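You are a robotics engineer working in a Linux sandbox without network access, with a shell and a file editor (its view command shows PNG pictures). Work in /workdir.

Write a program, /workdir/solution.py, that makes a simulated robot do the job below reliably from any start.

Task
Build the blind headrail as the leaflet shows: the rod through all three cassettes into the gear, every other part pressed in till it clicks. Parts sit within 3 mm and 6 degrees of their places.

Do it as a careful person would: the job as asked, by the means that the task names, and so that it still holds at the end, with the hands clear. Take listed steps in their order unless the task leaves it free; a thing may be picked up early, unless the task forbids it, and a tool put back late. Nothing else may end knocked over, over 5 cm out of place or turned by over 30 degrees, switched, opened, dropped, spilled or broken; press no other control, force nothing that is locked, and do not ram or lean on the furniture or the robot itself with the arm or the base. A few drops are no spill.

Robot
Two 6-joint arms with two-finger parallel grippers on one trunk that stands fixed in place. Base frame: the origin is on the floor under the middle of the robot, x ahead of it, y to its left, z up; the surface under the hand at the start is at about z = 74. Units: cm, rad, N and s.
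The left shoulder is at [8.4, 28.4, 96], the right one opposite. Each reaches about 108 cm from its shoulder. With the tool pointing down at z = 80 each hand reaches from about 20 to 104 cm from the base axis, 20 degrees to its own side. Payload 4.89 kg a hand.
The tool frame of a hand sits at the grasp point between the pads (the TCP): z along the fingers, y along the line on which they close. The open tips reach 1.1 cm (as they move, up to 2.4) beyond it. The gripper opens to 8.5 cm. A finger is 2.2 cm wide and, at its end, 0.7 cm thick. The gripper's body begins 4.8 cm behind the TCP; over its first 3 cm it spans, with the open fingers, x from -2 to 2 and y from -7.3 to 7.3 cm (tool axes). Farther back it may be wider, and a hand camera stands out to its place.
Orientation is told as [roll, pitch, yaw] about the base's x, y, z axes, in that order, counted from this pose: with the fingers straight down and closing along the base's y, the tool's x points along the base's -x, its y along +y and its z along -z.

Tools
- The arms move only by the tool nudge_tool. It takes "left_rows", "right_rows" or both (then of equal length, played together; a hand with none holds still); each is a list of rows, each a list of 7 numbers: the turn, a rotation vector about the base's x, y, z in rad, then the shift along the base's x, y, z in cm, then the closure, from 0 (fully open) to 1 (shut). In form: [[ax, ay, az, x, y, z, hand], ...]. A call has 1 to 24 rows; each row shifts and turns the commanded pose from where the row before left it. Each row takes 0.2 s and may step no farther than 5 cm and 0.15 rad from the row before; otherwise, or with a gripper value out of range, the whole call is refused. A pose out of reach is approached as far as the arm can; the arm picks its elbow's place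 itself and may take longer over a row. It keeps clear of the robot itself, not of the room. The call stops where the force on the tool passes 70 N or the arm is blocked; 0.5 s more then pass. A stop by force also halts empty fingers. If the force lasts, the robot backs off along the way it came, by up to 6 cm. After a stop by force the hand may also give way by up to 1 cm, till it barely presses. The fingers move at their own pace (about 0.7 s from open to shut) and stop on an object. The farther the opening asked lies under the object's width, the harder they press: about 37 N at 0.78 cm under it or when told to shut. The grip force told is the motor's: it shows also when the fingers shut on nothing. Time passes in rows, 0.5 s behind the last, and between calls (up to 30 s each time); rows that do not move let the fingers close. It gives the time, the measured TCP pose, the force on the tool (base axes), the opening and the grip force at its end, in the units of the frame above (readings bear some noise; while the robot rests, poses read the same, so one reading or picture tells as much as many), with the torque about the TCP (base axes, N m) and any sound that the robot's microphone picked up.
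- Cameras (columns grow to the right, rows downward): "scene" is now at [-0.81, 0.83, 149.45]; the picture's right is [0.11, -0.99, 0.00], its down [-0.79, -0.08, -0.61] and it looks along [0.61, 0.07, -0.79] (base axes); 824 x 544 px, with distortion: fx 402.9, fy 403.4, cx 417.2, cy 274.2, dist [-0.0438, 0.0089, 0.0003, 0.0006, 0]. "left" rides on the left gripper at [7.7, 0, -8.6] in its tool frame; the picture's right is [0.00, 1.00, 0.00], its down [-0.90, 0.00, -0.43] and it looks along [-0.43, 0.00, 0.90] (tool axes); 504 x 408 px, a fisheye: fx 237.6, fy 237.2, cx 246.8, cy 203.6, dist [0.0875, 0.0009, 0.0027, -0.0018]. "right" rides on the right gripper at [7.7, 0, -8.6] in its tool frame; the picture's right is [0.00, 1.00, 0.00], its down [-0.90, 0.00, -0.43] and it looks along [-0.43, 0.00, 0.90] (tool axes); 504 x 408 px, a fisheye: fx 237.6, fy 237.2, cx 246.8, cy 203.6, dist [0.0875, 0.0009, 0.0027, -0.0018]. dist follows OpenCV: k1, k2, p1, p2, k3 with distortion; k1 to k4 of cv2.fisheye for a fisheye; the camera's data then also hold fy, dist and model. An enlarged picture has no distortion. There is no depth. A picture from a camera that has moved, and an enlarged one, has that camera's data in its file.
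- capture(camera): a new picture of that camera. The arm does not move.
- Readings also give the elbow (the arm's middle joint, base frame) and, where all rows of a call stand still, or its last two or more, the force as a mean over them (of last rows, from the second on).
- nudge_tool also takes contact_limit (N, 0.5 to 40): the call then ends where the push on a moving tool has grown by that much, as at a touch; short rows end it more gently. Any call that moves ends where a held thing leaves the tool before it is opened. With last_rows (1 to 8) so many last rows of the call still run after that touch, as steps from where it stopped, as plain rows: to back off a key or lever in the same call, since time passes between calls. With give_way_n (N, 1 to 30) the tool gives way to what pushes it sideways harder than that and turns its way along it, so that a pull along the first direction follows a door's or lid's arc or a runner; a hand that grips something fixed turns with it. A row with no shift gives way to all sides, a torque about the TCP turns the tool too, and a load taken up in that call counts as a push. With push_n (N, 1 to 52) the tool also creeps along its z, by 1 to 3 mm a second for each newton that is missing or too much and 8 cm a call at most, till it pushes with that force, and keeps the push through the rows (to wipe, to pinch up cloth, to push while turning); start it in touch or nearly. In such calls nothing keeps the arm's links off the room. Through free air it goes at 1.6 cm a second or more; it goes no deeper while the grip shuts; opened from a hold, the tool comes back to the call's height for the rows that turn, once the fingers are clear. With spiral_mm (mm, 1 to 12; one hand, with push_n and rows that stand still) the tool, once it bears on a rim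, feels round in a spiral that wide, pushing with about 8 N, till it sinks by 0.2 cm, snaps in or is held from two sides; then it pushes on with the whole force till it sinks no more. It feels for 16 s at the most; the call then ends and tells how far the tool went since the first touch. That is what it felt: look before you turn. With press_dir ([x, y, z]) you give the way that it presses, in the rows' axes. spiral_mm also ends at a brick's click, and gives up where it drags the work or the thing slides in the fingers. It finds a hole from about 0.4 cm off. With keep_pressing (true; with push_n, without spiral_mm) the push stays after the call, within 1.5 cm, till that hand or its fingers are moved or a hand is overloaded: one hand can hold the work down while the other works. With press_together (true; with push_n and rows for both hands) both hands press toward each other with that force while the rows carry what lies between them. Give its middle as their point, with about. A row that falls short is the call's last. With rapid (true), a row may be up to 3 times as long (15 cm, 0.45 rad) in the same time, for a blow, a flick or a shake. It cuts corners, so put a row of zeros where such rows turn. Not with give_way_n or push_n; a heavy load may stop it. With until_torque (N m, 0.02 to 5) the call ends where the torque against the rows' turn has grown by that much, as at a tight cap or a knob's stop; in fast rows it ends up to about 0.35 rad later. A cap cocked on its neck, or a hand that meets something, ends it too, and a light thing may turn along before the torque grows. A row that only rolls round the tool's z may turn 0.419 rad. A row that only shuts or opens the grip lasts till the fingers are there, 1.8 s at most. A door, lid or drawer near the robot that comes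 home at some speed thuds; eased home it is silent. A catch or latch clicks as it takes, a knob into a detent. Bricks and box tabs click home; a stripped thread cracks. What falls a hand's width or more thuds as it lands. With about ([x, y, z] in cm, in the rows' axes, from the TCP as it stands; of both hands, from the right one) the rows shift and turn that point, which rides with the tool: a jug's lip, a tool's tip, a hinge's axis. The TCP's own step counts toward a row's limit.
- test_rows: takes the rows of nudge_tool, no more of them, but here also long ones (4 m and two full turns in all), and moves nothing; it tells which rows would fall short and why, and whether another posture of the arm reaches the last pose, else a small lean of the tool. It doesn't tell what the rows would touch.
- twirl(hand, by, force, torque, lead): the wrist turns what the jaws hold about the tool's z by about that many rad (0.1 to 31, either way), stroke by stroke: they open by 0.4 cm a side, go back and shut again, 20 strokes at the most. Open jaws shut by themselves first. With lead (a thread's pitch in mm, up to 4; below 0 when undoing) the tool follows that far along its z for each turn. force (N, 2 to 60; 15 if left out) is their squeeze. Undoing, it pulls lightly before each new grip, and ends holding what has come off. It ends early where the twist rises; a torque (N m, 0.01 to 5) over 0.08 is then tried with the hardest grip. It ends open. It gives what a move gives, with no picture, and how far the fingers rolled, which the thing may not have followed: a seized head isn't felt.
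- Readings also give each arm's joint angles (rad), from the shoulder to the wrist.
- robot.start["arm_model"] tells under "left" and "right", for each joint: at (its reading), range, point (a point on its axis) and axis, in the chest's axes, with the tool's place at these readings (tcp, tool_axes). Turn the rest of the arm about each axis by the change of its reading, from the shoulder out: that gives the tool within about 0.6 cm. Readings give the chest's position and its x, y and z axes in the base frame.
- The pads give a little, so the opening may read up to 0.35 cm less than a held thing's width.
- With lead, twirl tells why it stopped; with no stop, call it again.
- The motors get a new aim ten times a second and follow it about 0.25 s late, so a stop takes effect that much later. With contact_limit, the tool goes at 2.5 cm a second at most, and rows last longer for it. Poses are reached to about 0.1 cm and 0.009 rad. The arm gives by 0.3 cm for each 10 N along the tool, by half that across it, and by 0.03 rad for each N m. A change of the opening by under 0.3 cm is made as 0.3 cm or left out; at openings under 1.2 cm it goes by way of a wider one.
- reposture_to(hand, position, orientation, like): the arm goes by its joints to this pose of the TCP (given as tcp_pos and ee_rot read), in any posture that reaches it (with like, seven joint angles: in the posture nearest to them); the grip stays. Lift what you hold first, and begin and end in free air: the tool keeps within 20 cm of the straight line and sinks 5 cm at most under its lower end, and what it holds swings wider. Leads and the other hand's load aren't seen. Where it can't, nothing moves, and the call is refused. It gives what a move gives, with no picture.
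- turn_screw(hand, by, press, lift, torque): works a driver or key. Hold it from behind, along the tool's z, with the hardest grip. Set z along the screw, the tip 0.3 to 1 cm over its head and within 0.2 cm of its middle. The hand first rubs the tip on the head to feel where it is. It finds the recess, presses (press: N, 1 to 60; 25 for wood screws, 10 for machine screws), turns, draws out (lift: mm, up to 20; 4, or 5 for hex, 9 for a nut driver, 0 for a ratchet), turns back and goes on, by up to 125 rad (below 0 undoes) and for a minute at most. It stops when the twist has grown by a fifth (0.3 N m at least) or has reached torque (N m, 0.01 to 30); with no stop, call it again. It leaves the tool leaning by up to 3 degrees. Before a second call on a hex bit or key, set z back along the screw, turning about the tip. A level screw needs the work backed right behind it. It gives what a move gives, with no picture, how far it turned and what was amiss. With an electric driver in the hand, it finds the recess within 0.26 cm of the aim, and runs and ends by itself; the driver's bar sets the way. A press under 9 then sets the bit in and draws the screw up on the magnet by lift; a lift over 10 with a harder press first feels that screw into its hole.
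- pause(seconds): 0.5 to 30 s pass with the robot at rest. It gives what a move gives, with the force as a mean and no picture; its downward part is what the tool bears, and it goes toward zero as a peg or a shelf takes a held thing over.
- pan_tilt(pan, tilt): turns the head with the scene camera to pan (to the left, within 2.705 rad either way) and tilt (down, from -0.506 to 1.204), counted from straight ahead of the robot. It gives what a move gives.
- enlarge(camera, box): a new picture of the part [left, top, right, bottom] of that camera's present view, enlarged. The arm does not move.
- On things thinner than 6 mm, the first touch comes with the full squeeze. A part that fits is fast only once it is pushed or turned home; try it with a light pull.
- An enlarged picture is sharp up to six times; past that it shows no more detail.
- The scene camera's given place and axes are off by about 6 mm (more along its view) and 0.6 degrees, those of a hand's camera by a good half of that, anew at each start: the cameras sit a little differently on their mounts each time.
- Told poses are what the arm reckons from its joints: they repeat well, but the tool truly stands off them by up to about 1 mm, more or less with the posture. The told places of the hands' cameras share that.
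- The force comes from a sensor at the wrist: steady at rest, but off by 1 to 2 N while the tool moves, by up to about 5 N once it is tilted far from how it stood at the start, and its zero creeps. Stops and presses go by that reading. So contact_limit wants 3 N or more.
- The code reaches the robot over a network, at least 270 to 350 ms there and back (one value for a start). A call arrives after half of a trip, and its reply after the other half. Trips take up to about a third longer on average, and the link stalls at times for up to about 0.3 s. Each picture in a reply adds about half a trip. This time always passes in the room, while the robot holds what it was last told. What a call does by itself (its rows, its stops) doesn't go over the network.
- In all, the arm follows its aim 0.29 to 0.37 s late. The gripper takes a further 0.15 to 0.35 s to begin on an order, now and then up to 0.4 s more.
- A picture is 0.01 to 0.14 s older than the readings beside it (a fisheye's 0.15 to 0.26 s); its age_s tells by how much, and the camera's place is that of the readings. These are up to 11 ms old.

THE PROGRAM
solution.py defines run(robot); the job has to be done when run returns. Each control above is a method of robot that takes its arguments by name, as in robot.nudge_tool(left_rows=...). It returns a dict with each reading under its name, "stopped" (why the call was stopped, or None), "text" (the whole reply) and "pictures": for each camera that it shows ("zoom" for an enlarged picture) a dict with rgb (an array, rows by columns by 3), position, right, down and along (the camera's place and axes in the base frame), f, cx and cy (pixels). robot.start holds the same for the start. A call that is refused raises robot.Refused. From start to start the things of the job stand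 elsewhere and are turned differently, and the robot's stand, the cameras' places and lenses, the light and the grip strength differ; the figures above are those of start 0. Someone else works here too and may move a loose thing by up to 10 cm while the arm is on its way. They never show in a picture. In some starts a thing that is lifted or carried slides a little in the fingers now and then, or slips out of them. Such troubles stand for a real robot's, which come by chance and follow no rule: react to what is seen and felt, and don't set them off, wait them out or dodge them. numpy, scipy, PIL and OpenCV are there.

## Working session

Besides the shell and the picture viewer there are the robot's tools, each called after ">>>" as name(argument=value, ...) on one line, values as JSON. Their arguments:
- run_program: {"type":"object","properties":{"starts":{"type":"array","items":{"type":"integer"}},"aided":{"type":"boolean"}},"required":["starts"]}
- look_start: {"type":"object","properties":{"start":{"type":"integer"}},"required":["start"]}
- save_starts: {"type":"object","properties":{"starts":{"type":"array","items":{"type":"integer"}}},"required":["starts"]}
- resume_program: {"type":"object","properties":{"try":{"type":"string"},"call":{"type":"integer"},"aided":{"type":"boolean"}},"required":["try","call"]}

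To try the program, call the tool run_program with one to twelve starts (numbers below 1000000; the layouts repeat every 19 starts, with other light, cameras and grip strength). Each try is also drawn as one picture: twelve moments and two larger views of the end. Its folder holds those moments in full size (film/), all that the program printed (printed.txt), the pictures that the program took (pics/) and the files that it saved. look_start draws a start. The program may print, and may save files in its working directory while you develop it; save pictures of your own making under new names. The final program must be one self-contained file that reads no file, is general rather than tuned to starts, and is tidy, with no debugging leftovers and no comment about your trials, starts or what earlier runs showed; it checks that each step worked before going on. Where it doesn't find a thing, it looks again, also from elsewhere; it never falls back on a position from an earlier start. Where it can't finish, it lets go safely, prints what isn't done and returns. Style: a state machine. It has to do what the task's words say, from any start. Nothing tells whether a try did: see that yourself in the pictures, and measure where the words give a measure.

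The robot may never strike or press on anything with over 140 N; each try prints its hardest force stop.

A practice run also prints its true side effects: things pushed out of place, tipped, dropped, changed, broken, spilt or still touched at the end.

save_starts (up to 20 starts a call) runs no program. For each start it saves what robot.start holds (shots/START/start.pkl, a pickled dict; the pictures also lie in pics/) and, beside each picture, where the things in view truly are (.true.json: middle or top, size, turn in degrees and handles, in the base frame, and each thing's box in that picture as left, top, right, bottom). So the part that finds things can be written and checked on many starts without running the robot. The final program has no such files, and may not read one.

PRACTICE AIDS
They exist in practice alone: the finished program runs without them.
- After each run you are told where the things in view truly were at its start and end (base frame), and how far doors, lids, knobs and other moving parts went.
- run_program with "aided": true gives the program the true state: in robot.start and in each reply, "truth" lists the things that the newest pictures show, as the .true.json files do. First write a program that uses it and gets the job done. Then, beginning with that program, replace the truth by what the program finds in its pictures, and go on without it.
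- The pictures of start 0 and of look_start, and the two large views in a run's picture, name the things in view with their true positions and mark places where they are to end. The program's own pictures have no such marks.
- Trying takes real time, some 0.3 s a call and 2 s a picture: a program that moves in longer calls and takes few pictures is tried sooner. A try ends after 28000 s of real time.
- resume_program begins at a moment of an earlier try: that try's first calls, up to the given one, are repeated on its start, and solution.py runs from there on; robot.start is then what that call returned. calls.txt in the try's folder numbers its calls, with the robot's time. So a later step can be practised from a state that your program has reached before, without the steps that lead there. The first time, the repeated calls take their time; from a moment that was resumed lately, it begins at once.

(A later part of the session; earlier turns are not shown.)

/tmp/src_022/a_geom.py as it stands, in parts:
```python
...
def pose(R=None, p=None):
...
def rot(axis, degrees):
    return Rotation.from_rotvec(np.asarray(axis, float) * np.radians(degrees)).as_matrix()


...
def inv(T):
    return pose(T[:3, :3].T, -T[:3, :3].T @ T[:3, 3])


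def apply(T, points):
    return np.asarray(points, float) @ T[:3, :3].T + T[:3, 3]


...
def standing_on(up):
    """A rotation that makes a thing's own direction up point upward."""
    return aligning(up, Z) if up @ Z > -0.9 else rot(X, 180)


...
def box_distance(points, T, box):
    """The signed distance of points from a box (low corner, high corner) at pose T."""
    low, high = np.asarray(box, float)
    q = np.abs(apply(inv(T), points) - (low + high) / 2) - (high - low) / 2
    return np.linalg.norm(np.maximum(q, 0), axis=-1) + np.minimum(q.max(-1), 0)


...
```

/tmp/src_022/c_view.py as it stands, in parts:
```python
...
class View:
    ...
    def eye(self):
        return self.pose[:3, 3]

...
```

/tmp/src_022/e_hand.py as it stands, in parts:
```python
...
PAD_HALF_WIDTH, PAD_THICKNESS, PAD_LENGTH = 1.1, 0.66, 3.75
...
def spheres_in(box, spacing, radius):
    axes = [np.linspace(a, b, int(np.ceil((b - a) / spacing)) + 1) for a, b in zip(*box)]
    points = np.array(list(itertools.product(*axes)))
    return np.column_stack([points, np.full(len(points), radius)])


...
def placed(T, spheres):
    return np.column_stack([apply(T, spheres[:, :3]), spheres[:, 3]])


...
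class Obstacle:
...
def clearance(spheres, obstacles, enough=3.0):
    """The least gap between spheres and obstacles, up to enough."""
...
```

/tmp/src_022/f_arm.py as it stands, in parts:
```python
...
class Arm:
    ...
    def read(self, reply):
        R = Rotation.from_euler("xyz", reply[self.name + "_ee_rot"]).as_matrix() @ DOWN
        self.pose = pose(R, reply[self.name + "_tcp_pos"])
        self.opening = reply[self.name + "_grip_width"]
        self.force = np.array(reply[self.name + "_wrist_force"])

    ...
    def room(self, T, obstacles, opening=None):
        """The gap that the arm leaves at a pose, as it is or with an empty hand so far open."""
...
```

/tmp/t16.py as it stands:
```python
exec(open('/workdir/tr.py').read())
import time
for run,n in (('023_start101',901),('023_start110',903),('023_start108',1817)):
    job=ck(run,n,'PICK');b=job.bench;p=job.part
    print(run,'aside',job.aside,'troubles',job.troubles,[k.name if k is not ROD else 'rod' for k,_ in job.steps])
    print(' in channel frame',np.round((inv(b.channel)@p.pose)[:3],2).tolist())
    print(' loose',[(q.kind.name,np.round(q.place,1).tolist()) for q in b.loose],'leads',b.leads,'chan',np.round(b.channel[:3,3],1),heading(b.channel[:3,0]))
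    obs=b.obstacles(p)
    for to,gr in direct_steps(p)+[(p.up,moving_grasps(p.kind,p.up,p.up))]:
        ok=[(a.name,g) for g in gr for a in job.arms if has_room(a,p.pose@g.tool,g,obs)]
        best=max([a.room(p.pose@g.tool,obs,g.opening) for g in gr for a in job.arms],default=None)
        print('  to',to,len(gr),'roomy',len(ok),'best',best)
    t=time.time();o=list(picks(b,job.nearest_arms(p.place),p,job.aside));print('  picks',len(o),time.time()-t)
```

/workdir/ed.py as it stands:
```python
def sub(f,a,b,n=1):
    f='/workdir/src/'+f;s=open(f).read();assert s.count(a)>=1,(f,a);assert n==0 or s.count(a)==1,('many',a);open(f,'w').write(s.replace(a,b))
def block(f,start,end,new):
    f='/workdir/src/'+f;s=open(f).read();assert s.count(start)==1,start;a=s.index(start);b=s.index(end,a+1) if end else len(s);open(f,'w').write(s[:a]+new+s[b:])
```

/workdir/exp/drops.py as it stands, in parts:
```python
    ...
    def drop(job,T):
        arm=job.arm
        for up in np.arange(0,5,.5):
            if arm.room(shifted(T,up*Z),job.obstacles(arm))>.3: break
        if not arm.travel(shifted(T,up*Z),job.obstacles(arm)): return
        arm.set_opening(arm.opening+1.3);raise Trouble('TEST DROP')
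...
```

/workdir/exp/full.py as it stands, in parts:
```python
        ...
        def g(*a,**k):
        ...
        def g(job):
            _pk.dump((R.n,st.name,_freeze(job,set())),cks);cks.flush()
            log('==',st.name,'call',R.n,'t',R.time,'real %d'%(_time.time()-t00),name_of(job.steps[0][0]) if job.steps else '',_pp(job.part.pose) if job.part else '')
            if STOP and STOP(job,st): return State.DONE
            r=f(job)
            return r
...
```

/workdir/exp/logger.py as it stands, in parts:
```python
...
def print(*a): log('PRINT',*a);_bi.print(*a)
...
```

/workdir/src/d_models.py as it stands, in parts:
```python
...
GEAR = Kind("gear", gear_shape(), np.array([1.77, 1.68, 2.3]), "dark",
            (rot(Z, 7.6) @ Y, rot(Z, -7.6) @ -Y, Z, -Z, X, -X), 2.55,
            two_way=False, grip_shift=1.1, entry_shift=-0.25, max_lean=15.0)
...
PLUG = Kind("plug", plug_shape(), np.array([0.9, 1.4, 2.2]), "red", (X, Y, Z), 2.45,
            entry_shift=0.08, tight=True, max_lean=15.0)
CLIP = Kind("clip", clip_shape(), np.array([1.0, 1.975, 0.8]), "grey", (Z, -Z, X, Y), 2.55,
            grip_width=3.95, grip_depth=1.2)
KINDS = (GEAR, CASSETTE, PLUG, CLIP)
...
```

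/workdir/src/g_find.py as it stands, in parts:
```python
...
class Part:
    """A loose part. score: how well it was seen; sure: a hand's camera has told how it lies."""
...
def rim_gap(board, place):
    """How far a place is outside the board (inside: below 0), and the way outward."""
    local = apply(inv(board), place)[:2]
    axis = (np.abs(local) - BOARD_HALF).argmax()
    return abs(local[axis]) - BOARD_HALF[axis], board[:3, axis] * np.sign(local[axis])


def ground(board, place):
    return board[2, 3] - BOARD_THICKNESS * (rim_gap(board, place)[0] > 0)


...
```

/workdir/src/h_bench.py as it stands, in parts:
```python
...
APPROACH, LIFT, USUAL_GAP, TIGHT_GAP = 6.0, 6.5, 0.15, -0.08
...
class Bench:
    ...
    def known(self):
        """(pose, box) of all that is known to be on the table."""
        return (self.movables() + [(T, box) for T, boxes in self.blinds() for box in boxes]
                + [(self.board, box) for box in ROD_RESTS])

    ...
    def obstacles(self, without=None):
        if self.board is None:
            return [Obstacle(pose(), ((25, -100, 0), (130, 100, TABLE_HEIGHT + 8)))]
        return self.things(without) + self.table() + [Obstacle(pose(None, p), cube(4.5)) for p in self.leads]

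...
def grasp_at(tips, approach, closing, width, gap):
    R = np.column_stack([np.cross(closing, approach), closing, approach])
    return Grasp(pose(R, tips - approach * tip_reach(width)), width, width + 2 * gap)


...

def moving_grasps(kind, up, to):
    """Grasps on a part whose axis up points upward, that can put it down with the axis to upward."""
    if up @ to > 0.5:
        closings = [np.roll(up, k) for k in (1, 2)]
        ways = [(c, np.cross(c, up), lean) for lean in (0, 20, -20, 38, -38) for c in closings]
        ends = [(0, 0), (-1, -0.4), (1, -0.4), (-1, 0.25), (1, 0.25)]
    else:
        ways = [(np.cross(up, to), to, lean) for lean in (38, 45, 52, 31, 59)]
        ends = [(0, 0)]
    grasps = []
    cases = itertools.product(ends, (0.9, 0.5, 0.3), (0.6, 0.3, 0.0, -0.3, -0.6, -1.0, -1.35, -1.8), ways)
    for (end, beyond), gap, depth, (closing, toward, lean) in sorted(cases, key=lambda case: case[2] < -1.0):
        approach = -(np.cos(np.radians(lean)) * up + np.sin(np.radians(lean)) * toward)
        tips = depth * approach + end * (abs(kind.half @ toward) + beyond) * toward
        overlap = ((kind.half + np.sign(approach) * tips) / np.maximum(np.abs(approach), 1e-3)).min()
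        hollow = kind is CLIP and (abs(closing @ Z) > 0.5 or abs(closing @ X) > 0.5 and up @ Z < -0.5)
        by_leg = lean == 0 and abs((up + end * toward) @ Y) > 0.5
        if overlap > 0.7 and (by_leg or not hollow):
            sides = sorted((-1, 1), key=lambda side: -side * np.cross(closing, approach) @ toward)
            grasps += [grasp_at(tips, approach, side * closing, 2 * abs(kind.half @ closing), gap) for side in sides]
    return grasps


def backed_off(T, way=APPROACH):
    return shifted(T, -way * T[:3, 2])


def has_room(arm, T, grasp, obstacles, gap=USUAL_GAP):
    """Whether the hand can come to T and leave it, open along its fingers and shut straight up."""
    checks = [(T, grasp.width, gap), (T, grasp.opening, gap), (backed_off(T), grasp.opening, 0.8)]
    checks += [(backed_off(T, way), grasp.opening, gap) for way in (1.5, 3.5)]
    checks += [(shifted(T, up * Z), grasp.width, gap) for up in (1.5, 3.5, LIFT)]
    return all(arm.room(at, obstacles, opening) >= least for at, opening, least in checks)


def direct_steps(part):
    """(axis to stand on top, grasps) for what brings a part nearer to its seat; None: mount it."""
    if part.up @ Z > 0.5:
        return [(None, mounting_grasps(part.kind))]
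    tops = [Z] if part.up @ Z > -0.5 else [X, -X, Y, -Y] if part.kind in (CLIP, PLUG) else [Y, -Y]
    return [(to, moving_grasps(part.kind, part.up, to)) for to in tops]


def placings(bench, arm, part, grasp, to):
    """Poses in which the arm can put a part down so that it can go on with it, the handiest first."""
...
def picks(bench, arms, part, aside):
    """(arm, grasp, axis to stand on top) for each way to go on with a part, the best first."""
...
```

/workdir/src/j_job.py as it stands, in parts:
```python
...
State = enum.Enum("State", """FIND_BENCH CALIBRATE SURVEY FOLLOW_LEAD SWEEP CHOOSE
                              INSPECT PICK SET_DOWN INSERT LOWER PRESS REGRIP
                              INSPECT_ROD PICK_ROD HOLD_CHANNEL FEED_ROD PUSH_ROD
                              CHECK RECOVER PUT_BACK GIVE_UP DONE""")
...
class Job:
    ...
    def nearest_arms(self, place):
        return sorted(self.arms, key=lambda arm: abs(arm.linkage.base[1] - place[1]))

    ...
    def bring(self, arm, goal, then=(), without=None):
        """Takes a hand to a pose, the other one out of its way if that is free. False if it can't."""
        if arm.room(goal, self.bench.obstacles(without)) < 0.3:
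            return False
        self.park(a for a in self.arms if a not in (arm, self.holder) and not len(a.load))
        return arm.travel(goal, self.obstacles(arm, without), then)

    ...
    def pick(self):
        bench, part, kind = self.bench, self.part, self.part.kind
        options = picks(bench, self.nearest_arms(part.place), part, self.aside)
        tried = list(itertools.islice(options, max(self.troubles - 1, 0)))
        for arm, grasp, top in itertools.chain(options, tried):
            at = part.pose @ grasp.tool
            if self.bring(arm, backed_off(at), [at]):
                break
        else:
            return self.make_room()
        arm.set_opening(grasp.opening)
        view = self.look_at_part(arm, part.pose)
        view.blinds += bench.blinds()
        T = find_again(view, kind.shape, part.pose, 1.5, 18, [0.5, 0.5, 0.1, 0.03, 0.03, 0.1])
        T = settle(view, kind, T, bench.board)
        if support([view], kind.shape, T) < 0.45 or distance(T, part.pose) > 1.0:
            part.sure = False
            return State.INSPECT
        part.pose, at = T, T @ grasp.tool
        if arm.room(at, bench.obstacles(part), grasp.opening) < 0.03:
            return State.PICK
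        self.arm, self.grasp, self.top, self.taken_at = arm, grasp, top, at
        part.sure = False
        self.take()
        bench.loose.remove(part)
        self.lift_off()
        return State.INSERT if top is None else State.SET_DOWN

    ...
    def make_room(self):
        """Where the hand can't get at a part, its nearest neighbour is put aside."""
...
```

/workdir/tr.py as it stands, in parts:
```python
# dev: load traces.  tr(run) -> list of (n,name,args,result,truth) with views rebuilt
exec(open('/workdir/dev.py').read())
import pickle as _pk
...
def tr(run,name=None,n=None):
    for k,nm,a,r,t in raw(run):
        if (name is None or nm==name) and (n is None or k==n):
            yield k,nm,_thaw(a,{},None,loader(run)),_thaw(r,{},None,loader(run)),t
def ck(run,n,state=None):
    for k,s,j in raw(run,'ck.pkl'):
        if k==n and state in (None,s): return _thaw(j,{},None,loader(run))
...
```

```bash
cd /workdir; grep -n "def box_distance" -A8 src/a_geom.py; cp src/h_bench.py /tmp/h_old.py; cat > /tmp/e4.py <<'E'
exec(open('/workdir/ed.py').read())
block('h_bench.py','def moving_grasps(','def backed_off','''@functools.lru_cache(maxsize=None)
def firm_points(kind, axis):
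    """Points of a part's middle plane at which pads that close along an axis would bear on both sides."""
    closing = np.eye(3)[axis]
    half = (kind.half - 0.04) * (1 - closing)
    points = spheres_in((-half, half), 0.1, 0)[:, :3]
    for side in (-1, 1):
        gaps = [box_distance(points + side * (kind.half[axis] - inward) * closing, pose(), box)
                for box in kind.shape.solid for inward in (0.1, 0.35)]
        points = points[np.min(gaps, axis=0) < 0.03]
    return points


def bite(kind, closing, approach, tips):
    """How far the fingertips reach past the first firm point between the pads."""
    points = firm_points(kind, int(np.abs(closing).argmax())) - tips
    between_pads = np.abs(points @ np.cross(closing, approach)) < PAD_HALF_WIDTH - 0.25
    return (-points[between_pads] @ approach).max(initial=0)


def moving_grasps(kind, up, to):
    """Grasps on a part whose axis up points upward, that can put it down with the axis to upward."""
    if up @ to > 0.5:
        closings = [np.roll(up, k) for k in (1, 2)]
        ways = [(c, np.cross(c, up), lean) for lean in (0, 20, -20, 38, -38) for c in closings]
        ends = [(0, 0)] + [(end, beyond) for beyond in (-0.4, 0.2, 0.8) for end in (-1, 1)]
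    else:
        ways = [(np.cross(up, to), to, lean) for lean in (38, 45, 52, 31, 59)]
        ends = [(0, 0)]
    grasps = []
    cases = itertools.product(ends, (0.9, 0.5, 0.3), (0.6, 0.3, 0.0, -0.3, -0.6, -1.0, -1.35, -1.8), ways)
    for (end, beyond), gap, depth, (closing, toward, lean) in sorted(cases, key=lambda case: case[2] < -1.0):
        approach = -(np.cos(np.radians(lean)) * up + np.sin(np.radians(lean)) * toward)
        tips = depth * approach + end * (abs(kind.half @ toward) + beyond) * toward
        if bite(kind, closing, approach, tips) > 0.66:
            sides = sorted((-1, 1), key=lambda side: -side * np.cross(closing, approach) @ toward)
            grasps += [grasp_at(tips, approach, side * closing, 2 * abs(kind.half @ closing), gap) for side in sides]
    return grasps


''')
E
python3 /tmp/e4.py; python3 /tmp/t16.py | grep -v frame; cat > /tmp/t19.py <<'E'
exec(open('/workdir/dev.py').read())
new=moving_grasps
s=open('/tmp/h_old.py').read();exec(s[s.index('def moving_grasps'):s.index('def backed_off')]);old=moving_grasps
key=lambda g:tuple(np.round(np.r_[g.tool[:3].ravel(),g.opening],2)+0.)
for k in KINDS:
  for up in (X,-X,Y,Z,-Z):
    for to in (Z,X,Y):
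      if abs(up@to)>.5 and up@to<0 : continue
      a=[key(g) for g in old(k,up,to)];b=[key(g) for g in new(k,up,to)]
      if abs(up@to)<.5: print(k.name,up,to,len(a),len(b),'added',len(set(b)-set(a)),'lost',len(set(a)-set(b)))
E
python3 /tmp/t19.py
```

```text
103:def box_distance(points, T, box):
104-    """The signed distance of points from a box (low corner, high corner) at pose T."""
105-    low, high = np.asarray(box, float)
106-    q = np.abs(apply(inv(T), points) - (low + high) / 2) - (high - low) / 2
107-    return np.linalg.norm(np.maximum(q, 0), axis=-1) + np.minimum(q.max(-1), 0)
108-
109-
110-def hidden_by(eye, points, boxes, shrink=0.03):
111-    """Which points are hidden from the eye by one of the boxes (all in one frame)."""
023_start101 aside False troubles 5 ['clip', 'clip']
 loose [('clip', [82.0, 10.0, 74.8]), ('clip', [54.9, 5.5, 75.6])] leads [] chan [61.3 -1.6 74.9] -89.9623632300139
  to [1. 0. 0.] 120 roomy 0 best -0.4589208136232402
  to [-1. -0. -0.] 120 roomy 0 best -0.46797223586167713
  to [0. 1. 0.] 114 roomy 0 best -0.6894167705063804
  to [-0. -1. -0.] 114 roomy 18 best 0.5675726633026983
  to [-0. -0. -1.] 1110 roomy 27 best 0.6736204366972203
  picks 24 12.92117691040039
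023_start110 aside False troubles 5 ['clip']
 loose [('clip', [46.7, 8.0, 75.9])] leads [] chan [51.4 13.  74.9] -89.93505110046105
  to [0. 0. 1.] 120 roomy 0 best -0.6139439435135556
  to [1. 0. 0.] 1362 roomy 195 best 1.1976881321692474
  picks 12 3.947500228881836
023_start108 aside False troubles 5 ['clip']
 loose [('clip', [47.2, -1.8, 77.0])] leads [] chan [46.6  3.3 74.9] -90.10767761565259
  to None 12 roomy 0 best -0.05022836192241578
  to [0. 0. 1.] 1344 roomy 0 best 0.06546089147653197
  picks 6 11.97153377532959
gear [1. 0. 0.] [0. 0. 1.] 228 240 added 12 lost 0
gear [1. 0. 0.] [0. 1. 0.] 204 210 added 6 lost 0
gear [-1. -0. -0.] [0. 0. 1.] 228 240 added 12 lost 0
gear [-1. -0. -0.] [0. 1. 0.] 204 210 added 6 lost 0
gear [0. 1. 0.] [0. 0. 1.] 216 228 added 12 lost 0
gear [0. 1. 0.] [1. 0. 0.] 204 210 added 6 lost 0
gear [0. 0. 1.] [1. 0. 0.] 228 240 added 12 lost 0
gear [0. 0. 1.] [0. 1. 0.] 216 228 added 12 lost 0
gear [-0. -0. -1.] [1. 0. 0.] 228 240 added 12 lost 0
gear [-0. -0. -1.] [0. 1. 0.] 216 228 added 12 lost 0
cassette [1. 0. 0.] [0. 0. 1.] 234 240 added 6 lost 0
cassette [1. 0. 0.] [0. 1. 0.] 192 228 added 36 lost 0
cassette [-1. -0. -0.] [0. 0. 1.] 234 240 added 6 lost 0
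cassette [-1. -0. -0.] [0. 1. 0.] 192 228 added 36 lost 0
cassette [0. 1. 0.] [0. 0. 1.] 186 222 added 36 lost 0
cassette [0. 1. 0.] [1. 0. 0.] 192 228 added 36 lost 0
cassette [0. 0. 1.] [1. 0. 0.] 234 240 added 6 lost 0
cassette [0. 0. 1.] [0. 1. 0.] 186 222 added 36 lost 0
cassette [-0. -0. -1.] [1. 0. 0.] 234 240 added 6 lost 0
cassette [-0. -0. -1.] [0. 1. 0.] 186 222 added 36 lost 0
plug [1. 0. 0.] [0. 0. 1.] 138 192 added 54 lost 0
plug [1. 0. 0.] [0. 1. 0.] 132 150 added 18 lost 0
plug [-1. -0. -0.] [0. 0. 1.] 138 192 added 54 lost 0
plug [-1. -0. -0.] [0. 1. 0.] 132 150 added 18 lost 0
plug [0. 1. 0.] [0. 0. 1.] 192 228 added 36 lost 0
plug [0. 1. 0.] [1. 0. 0.] 132 150 added 18 lost 0
plug [0. 0. 1.] [1. 0. 0.] 138 192 added 54 lost 0
plug [0. 0. 1.] [0. 1. 0.] 192 228 added 36 lost 0
plug [-0. -0. -1.] [1. 0. 0.] 138 192 added 54 lost 0
plug [-0. -0. -1.] [0. 1. 0.] 192 228 added 36 lost 0
clip [1. 0. 0.] [0. 0. 1.] 114 120 added 6 lost 0
clip [1. 0. 0.] [0. 1. 0.] 0 162 added 162 lost 0
clip [-1. -0. -0.] [0. 0. 1.] 114 120 added 6 lost 0
clip [-1. -0. -0.] [0. 1. 0.] 0 162 added 162 lost 0
clip [0. 1. 0.] [0. 0. 1.] 120 174 added 54 lost 0
clip [0. 1. 0.] [1. 0. 0.] 0 162 added 162 lost 0
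clip [0. 0. 1.] [1. 0. 0.] 114 120 added 6 lost 0
clip [0. 0. 1.] [0. 1. 0.] 120 174 added 54 lost 0
clip [-0. -0. -1.] [1. 0. 0.] 114 120 added 6 lost 0
clip [-0. -0. -1.] [0. 1. 0.] 0 114 added 114 lost 0
```

```bash
cd /workdir; cat > /tmp/e5.py <<'E'
exec(open('/workdir/ed.py').read())
block('h_bench.py','def bite(','def backed_off','''def bite(kind, closing, approach, tips):
    """How far the fingertips reach past the firm points between the pads, and the area of those."""
    points = firm_points(kind, int(np.abs(closing).argmax())) - tips
    depths = -points[np.abs(points @ np.cross(closing, approach)) < PAD_HALF_WIDTH - 0.25] @ approach
    return depths.max(initial=0), 0.01 * (depths > 0).sum()


def moving_grasps(kind, up, to):
    """Grasps on a part whose axis up points upward, that can put it down with the axis to upward."""
    if up @ to > 0.5:
        closings = [np.roll(up, k) for k in (1, 2)]
        ways = [(c, np.cross(c, up), lean) for lean in (0, 20, -20, 38, -38) for c in closings]
        ends = [(0, 0)] + [(end, beyond) for beyond in (-0.4, 0.2, 0.8) for end in (-1, 1)]
    else:
        ways = [(np.cross(up, to), to, lean) for lean in (38, 45, 52, 31, 59)]
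        ends = [(0, 0)]
    firm, slight = [], []
    cases = itertools.product(ends, (0.9, 0.5, 0.3), (0.6, 0.3, 0.0, -0.3, -0.6, -1.0, -1.35, -1.8), ways)
    for (end, beyond), gap, depth, (closing, toward, lean) in cases:
        approach = -(np.cos(np.radians(lean)) * up + np.sin(np.radians(lean)) * toward)
        tips = depth * approach + end * (abs(kind.half @ toward) + beyond) * toward
        reach, area = bite(kind, closing, approach, tips)
        if reach > 0.66:
            grasps = firm if area > 1.2 and depth >= -1.0 else slight
            for side in sorted((-1, 1), key=lambda side: -side * np.cross(closing, approach) @ toward):
                grasps.append(grasp_at(tips, approach, side * closing, 2 * abs(kind.half @ closing), gap))
    return firm + slight


''')
sub('h_bench.py','''    tops = [Z] if part.up @ Z > -0.5 else [X, -X, Y, -Y] if part.kind in (CLIP, PLUG) else [Y, -Y]
''','''    tops = [Z] if part.up @ Z > -0.5 else [X, -X] * (part.kind in (CLIP, PLUG)) + [Y, -Y] * (part.kind is not CLIP)
''')
sub('j_job.py','''            if self.bring(arm, backed_off(at), [at]):
                break
        else:
            return self.make_room()
''','''            if self.bring(arm, backed_off(at), [at]):
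                break
        else:
            return self.make_room()
        gap = min(arm.room(at, bench.obstacles(part), grasp.opening), USUAL_GAP)
''')
sub('j_job.py','''        if arm.room(at, bench.obstacles(part), grasp.opening) < 0.03:
            return State.PICK''','''        if arm.room(at, bench.obstacles(part), grasp.opening) < gap - 0.12:
            return State.PICK''')
E
python3 /tmp/e5.py; python3 /tmp/t16.py | grep -v frame;  grep -v '^   \[' runs/023_start105/out.txt | cut -c1-190 | tail -75 | grep -v "find_near\|CHOOSE\|RECOVER"
```

```text
023_start101 aside False troubles 5 ['clip', 'clip']
 loose [('clip', [82.0, 10.0, 74.8]), ('clip', [54.9, 5.5, 75.6])] leads [] chan [61.3 -1.6 74.9] -89.9623632300139
  to [1. 0. 0.] 120 roomy 0 best -0.4589208136232402
  to [-1. -0. -0.] 120 roomy 0 best -0.46797223586167713
  to [-0. -0. -1.] 1110 roomy 27 best 0.6736204366972203
  picks 12 11.771108865737915
023_start110 aside False troubles 5 ['clip']
 loose [('clip', [46.7, 8.0, 75.9])] leads [] chan [51.4 13.  74.9] -89.93505110046105
  to [0. 0. 1.] 120 roomy 0 best -0.6139439435135556
  to [1. 0. 0.] 1362 roomy 195 best 1.1976881321692474
  picks 12 6.899163722991943
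023_start108 aside False troubles 5 ['clip']
 loose [('clip', [47.2, -1.8, 77.0])] leads [] chan [46.6  3.3 74.9] -90.10767761565259
  to None 12 roomy 0 best -0.05022836192241578
  to [0. 0. 1.] 1344 roomy 0 best 0.06546089147653197
  picks 6 12.158901691436768
== PICK call 1259 t 2733.8 real 4087 clip [52.32  3.01 75.9 ] x[0. 0. 1.] z[-1.  0.  0.]
  > find_again 0.1s clip sup 0.90 moved [-0.02  0.02  0.02] 1.4deg TRUE d=[-0.    0.02  0.02] yaw 153.0 tilt 90
== SET_DOWN call 1269 t 2756.4 real 4110 clip [52.33  3.03 75.9 ] x[ 0. -0.  1.] z[-1. -0.  0.]
  > find_held 0.2s clip sup 0.90 moved [-0.01  0.01 -0.02] 0.4deg TRUE d=[0.02 0.03 0.01] yaw 133.0 tilt 90
== PICK call 1277 t 2771.4 real 4127 clip [52.32  3.05 75.9 ] x[0. 0. 1.] z[-1.  0.  0.]
  > find_again 0.1s clip sup 0.90 moved [-0.02  0.03  0.02] 1.4deg TRUE d=[-0.1   0.08  0.02] yaw 153.0 tilt 90
== SET_DOWN call 1287 t 2794.3 real 4151 clip [52.34  3.08 75.91] x[ 0. -0.  1.] z[-1. -0.  0.]
  > find_held 0.2s clip sup 0.88 moved [ 0.04 -0.    0.01] 0.3deg TRUE d=[-0.07  0.02  0.02] yaw -104.0 tilt 90
== PICK call 1295 t 2808.9 real 4166 clip [52.29  3.03 75.9 ] x[0. 0. 1.] z[-1.  0.  0.]
  > find_again 0.1s clip sup 0.90 moved [0.04 0.02 0.02] 1.5deg TRUE d=[-0.07  0.05  0.02] yaw 154.0 tilt 90
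== SET_DOWN call 1305 t 2831.1 real 4188 clip [52.36  3.05 75.91] x[ 0. -0.  1.] z[-1.   -0.01  0.  ]
  > find_held 0.2s clip sup 0.90 moved [ 0.02  0.01 -0.  ] 0.3deg TRUE d=[ 0.01  0.04 -0.02] yaw 46.0 tilt 90
== PICK call 1313 t 2845.6 real 4203 clip [52.31  3.03 75.9 ] x[0. 0. 1.] z[-1.  0.  0.]
  > find_again 0.0s clip sup 0.89 moved [0.01 0.02 0.01] 1.6deg TRUE d=[-0.08  0.05  0.01] yaw 153.0 tilt 90
== SET_DOWN call 1323 t 2868.6 real 4227 clip [52.36  3.05 75.9 ] x[ 0. -0.  1.] z[-1. -0.  0.]
  > find_held 0.2s clip sup 0.91 moved [ 0.02 -0.    0.01] 0.5deg TRUE d=[ 0.03 -0.01 -0.08] yaw 125.0 tilt 90
== PICK call 1331 t 2883.4 real 4244 clip [52.27  3.06 75.9 ] x[0. 0. 1.] z[-1.  0.  0.]
  > find_again 0.1s clip sup 0.90 moved [-0.01  0.01  0.02] 1.5deg TRUE d=[-0.04  0.07  0.02] yaw 154.0 tilt 90
== SET_DOWN call 1341 t 2906.4 real 4268 clip [52.3   3.07 75.9 ] x[ 0. -0.  1.] z[-1.   -0.01  0.  ]
  > find_held 0.2s clip sup 0.90 moved [ 0.18  0.02 -0.04] 0.1deg TRUE d=[-0.06  0.    0.04] yaw -84.0 tilt 90
== PICK call 1349 t 2921.1 real 4285 clip [52.32  3.08 75.9 ] x[0. 0. 1.] z[-1.  0.  0.]
  > find_again 0.1s clip sup 0.90 moved [0.04 0.01 0.01] 1.6deg TRUE d=[-0.04 -0.02  0.01] yaw 153.0 tilt 90
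PRINT PICK: the left hand was stopped: stopped in row 5 (left hand): the held thing left the tool; the commanded pose is now the measured one
== SURVEY call 1361 t 2950.0 real 4311 clip [52.39  3.08 75.9 ] x[0. 0. 1.] z[-1.    0.01  0.  ]
  > find_parts 5.6s [('clip', 0.84, 'd=[-0.26 -0.01  0.37] y')]
  > changes 0.4s [[(50.6), (2.9)], [(49.7), (6.5)], [(52.0), (-0.6)], [(54.2), (5.4)], [(47.6), (0.2)]]
== FOLLOW_LEAD call 1370 t 2954.7 real 4330 clip [52.39  3.08 75.9 ] x[0. 0. 1.] z[-1.    0.01  0.  ]
  > way_up 0.0s clip sure inf sup 0.86 [52.22  2.95 75.4 ] x[ 0.98 -0.06 -0.19] z[-0.19  0.02 -0.98] TRUE d=[ 0.12  0.05 -0.3 ] yaw 177.0 tilt 180
  > way_up 0.0s clip sure inf sup 0.78 [52.06  2.92 75.77] x[-1.    0.05  0.02] z[-0.01  0.04 -1.  ] TRUE d=[-0.04  0.02  0.07] yaw 177.0 tilt 180
== PICK call 1376 t 2977.6 real 4342 clip [52.06  2.92 75.77] x[-1.    0.05  0.02] z[-0.01  0.04 -1.  ]
  > find_again 0.0s clip sup 0.59 moved [ 0.14 -0.01  0.01] 0.3deg TRUE d=[0.09 0.01 0.08] yaw 177.0 tilt 180
== SET_DOWN call 1389 t 3009.1 real 4368 clip [52.2   2.9  75.71] x[-1.    0.06 -0.  ] z[ 0.  0. -1.]
  > find_held 0.1s clip sup 0.70 moved [-0.2   0.1   0.26] 3.8deg TRUE d=[ 0.19  0.24 -0.1 ] yaw 51.0 tilt 90
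== PICK call 1397 t 3028.6 real 4389 clip [52.35  3.05 75.9 ] x[-0. -0.  1.] z[0.87 0.5  0.  ]
  > find_again 0.0s clip sup 0.79 moved [-0.22 -0.24  0.01] 1.0deg TRUE d=[0.04 0.   0.01] yaw 43.0 tilt 90
== SET_DOWN call 1409 t 3059.6 real 4418 clip [52.13  2.82 75.89] x[-0. -0.  1.] z[0.86 0.5  0.  ]
  > find_held 0.1s clip sup 0.83 moved [0.04 0.01 0.02] 0.2deg TRUE d=[-0.02  0.08  0.04] yaw 122.0 tilt 90
== PICK call 1417 t 3074.5 real 4434 clip [52.33  3.05 75.9 ] x[-0.  0.  1.] z[ 1. -0.  0.]
  > find_again 0.0s clip sup 0.91 moved [ 0.08  0.   -0.05] 0.9deg TRUE d=[ 0.01  0.05 -0.05] yaw 19.0 tilt 90
== SET_DOWN call 1430 t 3108.3 real 4465 clip [52.43  3.04 75.89] x[ 0. -0.  1.] z[ 1.   -0.01 -0.  ]
PRINT SET_DOWN: the right hand was stopped on its way: stopped in row 9 (right hand): the held thing left the tool; the commanded pose is now the measured one
== SURVEY call 1436 t 3120.0 real 4474 clip [52.43  3.04 75.89] x[ 0. -0.  1.] z[ 1.   -0.01 -0.  ]
  > find_parts 5.5s [('clip', 0.83, 'd=[-0.24 -0.    0.33] y')]
  > changes 0.3s [[(52.5), (3.6)], [(49.9), (0.5)], [(55.0), (6.9)], [(48.7), (5.5)], [(57.3), (3.6)]]
== FOLLOW_LEAD call 1445 t 3125.3 real 4493 clip [52.43  3.04 75.89] x[ 0. -0.  1.] z[ 1.   -0.01 -0.  ]
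  > way_up 0.0s clip sure inf sup 0.74 [53.99  4.04 75.8 ] x[ 0.06 -0.04  1.  ] z[ 0.81 -0.57 -0.08] TRUE d=[-0.01  0.04 -0.1 ] yaw -15.0 tilt 90
  > way_up 0.0s clip sure inf sup 0.81 [53.99  4.04 75.87] x[ 0.   -0.01  1.  ] z[ 0.8  -0.6  -0.01] TRUE d=[-0.01  0.04 -0.03] yaw -15.0 tilt 90
== PICK call 1451 t 3147.8 real 4505 clip [53.99  4.04 75.87] x[ 0.   -0.01  1.  ] z[ 0.8  -0.6  -0.01]
  > find_again 0.0s clip sup 0.77 moved [-0.02 -0.04  0.02] 0.5deg TRUE d=[-0.02  0.   -0.01] yaw -15.0 tilt 90
== SET_DOWN call 1461 t 3170.0 real 4524 clip [53.97  4.   75.91] x[-0. -0.  1.] z[ 0.79 -0.61  0.  ]
  > find_held 0.2s clip sup 0.83 moved [ 0.    0.03 -0.1 ] 0.1deg TRUE d=[-0.09  0.04  0.08] yaw -125.0 tilt 90
== PICK call 1469 t 3185.9 real 4542 clip [52.27  3.09 75.9 ] x[-0.  0.  1.] z[ 1. -0.  0.]
  > find_again 0.0s clip sup 0.87 moved [0.01 0.01 0.05] 0.6deg TRUE d=[-0.02  0.01  0.05] yaw 20.0 tilt 90
PRINT PICK: the left hand was stopped on its way: stopped in row 2 (left hand): the held thing left the tool; the commanded pose is now the measured one
END real 4567 t 3209.2 calls 1479
```

```bash
cd /workdir; grep -v '^   \[' runs/023_start105/out.txt | cut -c1-190 | grep -v "find_near\|CHOOSE\|RECOVER" | grep -n "== PICK\|PRINT\|== SET" | tail -52 | head -30; cat > /tmp/t18.py <<'E'
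exec(open('/workdir/tr.py').read())
job=ck('023_start105',1269,'SET_DOWN');print('top',job.top,job.arm.name,job.aside,job.troubles,np.round(job.grasp.tool[:3],2).tolist())
job=ck('023_start105',1259,'PICK');b=job.bench;p=job.part;obs=b.obstacles(p)
print(np.round(apply(inv(b.board),p.place),2),np.round(apply(inv(b.channel),p.place),2))
for a,g,to in list(picks(b,job.nearest_arms(p.place),p,False))[:14]: print(a.name,to,np.round(g.tool[:3,3],2),np.round((p.pose@g.tool)[:3,2],2),g.opening)
for to,gr in direct_steps(p):
    ok=[(a,g) for g in gr for a in job.arms if has_room(a,p.pose@g.tool,g,obs)]
    print(to,len(gr),len(ok),[next(placings(b,a,p,g,to),None) is not None for a,g in ok[:20]])
E
python3 /tmp/t18.py
```

```text
288:== SET_DOWN call 988 t 2153.8 real 3520 clip [52.28  3.   75.89] x[-0.  0.  1.] z[ 1.   -0.01  0.  ]
290:== PICK call 996 t 2168.7 real 3534 clip [52.34  3.02 75.9 ] x[-0.  0.  1.] z[ 1. -0.  0.]
292:== SET_DOWN call 1006 t 2192.9 real 3557 clip [52.41  2.99 75.89] x[-0.  0.  1.] z[ 1.   -0.01  0.  ]
294:== PICK call 1014 t 2207.8 real 3572 clip [52.32  3.13 75.9 ] x[-0.  0.  1.] z[ 1. -0.  0.]
296:== SET_DOWN call 1024 t 2231.6 real 3595 clip [52.21  3.14 75.89] x[-0.  0.  1.] z[ 1.   -0.02  0.  ]
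298:== PICK call 1032 t 2246.5 real 3609 clip [52.27  3.1  75.9 ] x[-0.  0.  1.] z[ 1. -0.  0.]
300:== SET_DOWN call 1042 t 2269.9 real 3632 clip [52.16  3.13 75.9 ] x[-0.  0.  1.] z[ 1.   -0.01  0.  ]
302:== PICK call 1050 t 2284.7 real 3647 clip [52.31  3.   75.9 ] x[-0.  0.  1.] z[ 1. -0.  0.]
304:== SET_DOWN call 1060 t 2308.2 real 3669 clip [52.2   2.98 75.89] x[-0.  0.  1.] z[ 1.   -0.01  0.  ]
306:== PICK call 1068 t 2323.4 real 3685 clip [52.33  3.1  75.9 ] x[-0.  0.  1.] z[ 1. -0.  0.]
308:== SET_DOWN call 1078 t 2346.2 real 3707 clip [52.24  3.09 75.9 ] x[-0.  0.  1.] z[ 1.   -0.01  0.  ]
310:== PICK call 1086 t 2361.0 real 3722 clip [52.32  3.03 75.9 ] x[-0.  0.  1.] z[ 1. -0.  0.]
312:== SET_DOWN call 1096 t 2383.9 real 3744 clip [52.25  3.06 75.9 ] x[-0.  0.  1.] z[ 1.   -0.01  0.  ]
314:== PICK call 1104 t 2398.5 real 3760 clip [52.26  3.11 75.9 ] x[-0.  0.  1.] z[ 1. -0.  0.]
316:== SET_DOWN call 1114 t 2420.3 real 3780 clip [52.18  3.11 75.9 ] x[-0.  0.  1.] z[ 1.   -0.03  0.  ]
318:== PICK call 1122 t 2435.2 real 3795 clip [52.32  3.03 75.9 ] x[-0.  0.  1.] z[ 1. -0.  0.]
320:== SET_DOWN call 1132 t 2459.2 real 3819 clip [52.25  3.01 75.9 ] x[-0.  0.  1.] z[1. 0. 0.]
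322:== PICK call 1140 t 2473.6 real 3834 clip [52.3   3.08 75.9 ] x[-0.  0.  1.] z[ 1. -0.  0.]
324:PRINT PICK: the right hand was stopped: stopped in row 5 (right hand): the held thing left the tool; the commanded pose is now the measured one
331:== PICK call 1167 t 2530.1 real 3887 clip [51.43  3.12 75.86] x[-0.01 -0.02  1.  ] z[1.   0.01 0.01]
333:== SET_DOWN call 1178 t 2560.9 real 3914 clip [51.4   3.08 75.9 ] x[ 0. -0.  1.] z[ 1.  0. -0.]
335:== PICK call 1187 t 2581.5 real 3936 clip [52.32  3.02 75.9 ] x[0. 0. 1.] z[-1.  0.  0.]
337:== SET_DOWN call 1197 t 2604.8 real 3958 clip [52.36  3.05 75.91] x[ 0. -0.  1.] z[-1.   -0.01  0.  ]
339:== PICK call 1205 t 2619.3 real 3973 clip [52.27  3.1  75.9 ] x[0. 0. 1.] z[-1.  0.  0.]
341:== SET_DOWN call 1215 t 2643.0 real 3996 clip [52.3   3.09 75.9 ] x[-0. -0.  1.] z[-1.    0.01 -0.  ]
343:== PICK call 1223 t 2657.6 real 4011 clip [52.29  3.07 75.9 ] x[0. 0. 1.] z[-1.  0.  0.]
345:== SET_DOWN call 1233 t 2681.2 real 4034 clip [52.32  3.07 75.9 ] x[ 0. -0.  1.] z[-1. -0.  0.]
347:== PICK call 1241 t 2695.7 real 4049 clip [52.32  3.01 75.9 ] x[0. 0. 1.] z[-1.  0.  0.]
349:== SET_DOWN call 1251 t 2719.1 real 4072 clip [52.35  3.04 75.9 ] x[ 0. -0.  1.] z[-1.   -0.01  0.  ]
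351:== PICK call 1259 t 2733.8 real 4087 clip [52.32  3.01 75.9 ] x[0. 0. 1.] z[-1.  0.  0.]
top [1. 0. 0.] left False 3 [[0.0, 0.0, -1.0, 1.67], [0.0, 1.0, -0.0, 0.0], [1.0, 0.0, -0.0, 0.0]]
[-5.94 -7.99  1.  ] [ 0.47 -9.04  1.  ]
left [1. 0. 0.] [1.67 0.   0.  ] [-0.  0. -1.] 5.75
right [1. 0. 0.] [1.67 0.   0.  ] [-0.  0. -1.] 5.75
left [1. 0. 0.] [1.67 0.   0.  ] [-0.  0. -1.] 5.75
right [1. 0. 0.] [1.67 0.   0.  ] [-0.  0. -1.] 5.75
left [1. 0. 0.] [1.97 0.   0.  ] [-0.  0. -1.] 5.75
right [1. 0. 0.] [1.97 0.   0.  ] [-0.  0. -1.] 5.75
left [1. 0. 0.] [1.67 0.   0.  ] [-0.  0. -1.] 5.75
right [1. 0. 0.] [1.67 0.   0.  ] [-0.  0. -1.] 5.75
left [1. 0. 0.] [1.67 0.   0.  ] [-0.  0. -1.] 5.75
right [1. 0. 0.] [1.67 0.   0.  ] [-0.  0. -1.] 5.75
left [1. 0. 0.] [1.97 0.   0.  ] [-0.  0. -1.] 5.75
right [1. 0. 0.] [1.97 0.   0.  ] [-0.  0. -1.] 5.75
[0. 0. 1.] 120 102 [False, False, False, False, False, False, False, False, False, False, False, False, False, False, False, False, False, False, False, False]
```

```bash
cd /workdir; cat > /tmp/e6.py <<'E'
exec(open('/workdir/ed.py').read())
sub('h_bench.py','''        if reach > 0.66:
''','''        lowest = tips @ to - PAD_HALF_WIDTH * abs(np.cross(closing, approach) @ to)
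        if reach > 0.66 and lowest > USUAL_GAP - abs(kind.half @ to):
''')
E
python3 /tmp/e6.py; python3 /tmp/t18.py; cat > /tmp/t20.py <<'E'
exec(open('/workdir/tr.py').read())
import time,sys
rng=np.random.default_rng(int(sys.argv[3]) if len(sys.argv)>3 else 0)
kind={k.name:k for k in KINDS}[sys.argv[1]];N=int(sys.argv[2])
jobs=[ck('023_start110',903,'PICK'),ck('023_start108',1817,'PICK'),ck('023_start101',901,'PICK'),ck('023_start105',1259,'PICK')]
from collections import Counter
C=Counter()
for up in (X,-X,Y,-Y,Z,-Z):
  n=0
  while n<N:
    job=jobs[rng.integers(4)];b=job.bench;b.loose=[]
    u=up if kind is not GEAR or abs(up@Y)<.5 else kind.ups[0 if up@Y>0 else 1]
    R=rot(Z,rng.uniform(0,360))@standing_on(u)
    p=apply(b.board,(rng.uniform(-45,45),rng.uniform(-17,22),0));p[2]=ground(b.board,p)+kind.drop(R)
    if abs(rim_gap(b.board,p)[0])<2.5: continue
    part=Part(kind,pose(R,p),1,True);pts=placed(part.pose,np.vstack([spheres_in(x,.4,0) for x in kind.shape.solid]))
    if clearance(pts,[Obstacle(*t) for t in b.known()])<0: continue
    n+=1;chain=[];t=time.time();p0=p
    for step in range(7):
        b.loose=[part];o=next(picks(b,job.nearest_arms(part.place),part,False),None)
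        if o is None: chain.append('STUCK');break
        a,g,to=o
        if to is None: chain.append('M');break
        chain.append('a' if to@part.up>.5 else 't')
        b.loose=[];part=Part(kind,next(placings(b,a,part,g,to)),1,True)
    C[(tuple(up.astype(int).tolist()),''.join(chain))]+=1
    if chain[-1]!='M': print(up,chain,np.round(apply(inv(b.board),p0),1))
for k in sorted(C): print(kind.name,k,C[k])
E
python3 /tmp/t20.py clip 12 > /tmp/o1 & python3 /tmp/t20.py plug 8 >/tmp/o2;  python3 /tmp/t20.py gear 8 >/tmp/o3;  python3 /tmp/t20.py cassette 8 >/tmp/o4; wait; cat /tmp/o[1-4]
```

```text
top [1. 0. 0.] left False 3 [[0.0, 0.0, -1.0, 1.67], [0.0, 1.0, -0.0, 0.0], [1.0, 0.0, -0.0, 0.0]]
[-5.94 -7.99  1.  ] [ 0.47 -9.04  1.  ]
left [0. 0. 1.] [1.82 0.   1.82] [ 0.71  0.   -0.71] 5.75
right [0. 0. 1.] [1.82 0.   1.82] [ 0.71  0.   -0.71] 5.75
left [0. 0. 1.] [1.82 0.   1.82] [ 0.71  0.   -0.71] 5.75
right [0. 0. 1.] [1.82 0.   1.82] [ 0.71  0.   -0.71] 5.75
left [0. 0. 1.] [1.58 0.   2.02] [ 0.79  0.   -0.62] 5.75
right [0. 0. 1.] [1.58 0.   2.02] [ 0.79  0.   -0.62] 5.75
left [1. 0. 0.] [1.67 0.   0.  ] [-0.  0. -1.] 5.75
right [1. 0. 0.] [1.67 0.   0.  ] [-0.  0. -1.] 5.75
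left [1. 0. 0.] [1.67 0.   0.  ] [-0.  0. -1.] 5.75
right [1. 0. 0.] [1.67 0.   0.  ] [-0.  0. -1.] 5.75
left [1. 0. 0.] [1.97 0.   0.  ] [-0.  0. -1.] 5.75
right [1. 0. 0.] [1.97 0.   0.  ] [-0.  0. -1.] 5.75
left [0. 0. 1.] [1.17 0.   1.94] [ 0.86  0.   -0.52] 5.75
right [0. 0. 1.] [1.17 0.   1.94] [ 0.86  0.   -0.52] 5.75
[0. 0. 1.] 24 30 [True, True, True, True, True, True, True, True, True, True, True, True, True, True, True, True, True, True, True, True]
clip ((-1, 0, 0), 'atM') 8
clip ((-1, 0, 0), 'tM') 4
clip ((0, -1, 0), 'tM') 12
clip ((0, 0, -1), 'ttM') 12
clip ((0, 0, 1), 'M') 10
clip ((0, 0, 1), 'aM') 2
clip ((0, 1, 0), 'atM') 3
clip ((0, 1, 0), 'tM') 9
clip ((1, 0, 0), 'atM') 2
clip ((1, 0, 0), 'tM') 10
plug ((-1, 0, 0), 'atM') 4
plug ((-1, 0, 0), 'tM') 4
plug ((0, -1, 0), 'tM') 8
plug ((0, 0, -1), 'ttM') 8
plug ((0, 0, 1), 'M') 8
plug ((0, 1, 0), 'atM') 4
plug ((0, 1, 0), 'tM') 4
plug ((1, 0, 0), 'atM') 1
plug ((1, 0, 0), 'tM') 7
gear ((-1, 0, 0), 'atM') 3
gear ((-1, 0, 0), 'tM') 5
gear ((0, -1, 0), 'tM') 8
gear ((0, 0, -1), 'ttM') 8
gear ((0, 0, 1), 'M') 8
gear ((0, 1, 0), 'atM') 3
gear ((0, 1, 0), 'tM') 5
gear ((1, 0, 0), 'atM') 1
gear ((1, 0, 0), 'tM') 7
cassette ((-1, 0, 0), 'atM') 3
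cassette ((-1, 0, 0), 'tM') 5
cassette ((0, -1, 0), 'tM') 8
cassette ((0, 0, -1), 'ttM') 8
cassette ((0, 0, 1), 'M') 8
cassette ((0, 1, 0), 'atM') 4
cassette ((0, 1, 0), 'tM') 4
cassette ((1, 0, 0), 'tM') 8
```

```bash
cd /workdir; sed -n 1,110p src/c_view.py
```

```text
# ----------------------------------------------------------------------------------------------
# Pictures, and fitting a shape's edges to them.
# ----------------------------------------------------------------------------------------------

DIRECTIONS = 8


def camera_pose(picture):
    axes = np.column_stack([picture[k] for k in ("right", "down", "along")])
    return pose(Rotation.from_matrix(axes).as_matrix(), picture["position"])


def sample(image, uv):
    uv = uv.astype(np.float32)
    flat = uv.reshape(-1, uv.shape[-2], 2)
    values = cv2.remap(image, flat[..., 0], flat[..., 1], cv2.INTER_LINEAR)
    return values.reshape(uv.shape[:-1] + image.shape[2:])


class View:
    """An enlarged (pinhole) picture. blinds are (pose, boxes) of things that hide others."""

    def __init__(self, picture, correction, blinds=()):
        self.rgb = np.asarray(picture["rgb"])[..., :3]
        self.told = camera_pose(picture)
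        self.pose = self.told @ correction
        self.f = picture["f"]
        self.centre = np.array([picture["cx"], picture["cy"]]) - 0.5
        self.size = np.array(self.rgb.shape[1::-1])
        self.blinds = list(blinds)
        self.smooth = cv2.GaussianBlur(self.rgb.astype(np.float32), (0, 0), 1.1)
        level = np.sqrt(cv2.GaussianBlur(self.smooth.mean(2), (0, 0), 8) + 10)[..., None]
        self.gradient = [cv2.Sobel(self.smooth, cv2.CV_32F, *d) / level for d in ((1, 0), (0, 1))]
        self.noise = max(float(np.median(np.linalg.norm(self.gradient[0], axis=2))), 0.35)
        self.maps = {}

    @property
    def eye(self):
        return self.pose[:3, 3]

    def project(self, points, camera=None):
        q = apply(inv(self.pose if camera is None else camera), points)
        return self.centre + self.f * q[..., :2] / np.maximum(q[..., 2:], 1e-3)

    def rays(self, uv):
        xy = (np.asarray(uv, float) - self.centre) / self.f
        return np.concatenate([xy, np.ones_like(xy[..., :1])], -1) @ self.pose[:3, :3].T

    def on_plane(self, uv, z):
        rays = self.rays(uv)
        return self.eye + rays * ((z - self.eye[2]) / rays[..., 2:])

    def scale(self, point):
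        """Pixels per cm at a point."""
        return self.f / max((point - self.eye) @ self.pose[:3, 2], 1.0)

    def shows(self, points, border=3):
        uv = self.project(points)
        free = ((uv > border) & (uv < self.size - 1 - border)).all(-1)
        for T, boxes in self.blinds:
            free &= ~hidden_by(apply(inv(T), self.eye), apply(inv(T), points), boxes, 0.0)
        return free

    def edges(self, shape, T, border=3):
        """The visible edge points of a shape: own coordinates, pixels and normals in the picture."""
        points, tangents = shape.seen_from(apply(inv(T), self.eye))
        free = self.shows(apply(T, points), border)
        points, tangents = points[free], tangents[free]
        uv = self.project(apply(T, points))
        along = unit(self.project(apply(T, points + 0.02 * tangents)) - uv)
        return points, uv, along[:, ::-1] * (1, -1)

    def contrast(self, uv, normals, offsets):
        """How strong an edge of the right direction is, in units of the noise, beside each point."""
        along = normals[:, ::-1] * (1, -1)
        line = uv[:, None] + offsets[None, :, None] * normals[:, None]
        gx, gy = (sum(sample(g, line + step * along[:, None]) for step in (-2.5, 0, 2.5))
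                  for g in self.gradient)
        right, wrong = (np.linalg.norm(gx * d[:, None, :1] + gy * d[:, None, 1:], axis=2)
                        for d in (normals, along))
        return np.maximum(right - 1.5 * np.maximum(wrong - 3 * self.noise, 0), 0) / (3 * self.noise)

    def edge_maps(self, shrink):
        """For each of the edge directions, a smaller picture of where such an edge is near."""
        if shrink not in self.maps:
            small = cv2.GaussianBlur(self.rgb.astype(np.float32), (0, 0), 0.8 * shrink)
            small = np.sqrt(cv2.resize(small, None, fx=1 / shrink, fy=1 / shrink) + 10)
            gx, gy = (cv2.Sobel(small, cv2.CV_32F, *d) for d in ((1, 0), (0, 1)))
            across = [np.linalg.norm(float(np.cos(a)) * gx + float(np.sin(a)) * gy, axis=2)
                      for a in np.arange(DIRECTIONS) * np.pi / DIRECTIONS]
            noise = max(float(np.median(across[0])), 0.1)
            disc = cv2.getStructuringElement(cv2.MORPH_ELLIPSE, (3, 3))
            maps = []
            for k, c in enumerate(across):
                pure = (c ** 2 / (c ** 2 + across[k - DIRECTIONS // 2] ** 2 + 1e-9)) ** 4
                sharp = np.maximum(c - 0.8 * cv2.GaussianBlur(c, (0, 0), 3), 0) / noise
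                maps.append(cv2.GaussianBlur(cv2.dilate(evidence(sharp) * pure, disc), (0, 0), 0.8))
            self.maps[shrink] = np.pad(maps, ((0, 0), (0, 1), (0, 1)), constant_values=0.2)
        return self.maps[shrink]

    def colours(self):
        """Pictures of how strongly each point has a colour, against the picture's usual tint."""
        logs = np.log(self.smooth + 8)
        logs -= np.median((logs - logs.mean(2, keepdims=True))[::4, ::4], axis=(0, 1))
        r, g, b = np.moveaxis(logs, 2, 0)
        yellow = 2 * g - r - b
        return {"blue": np.minimum(b - r - 0.1, 1.5 * (b - g)),
                "red": r - np.maximum(g, b) - np.maximum(g - b, 0),
```

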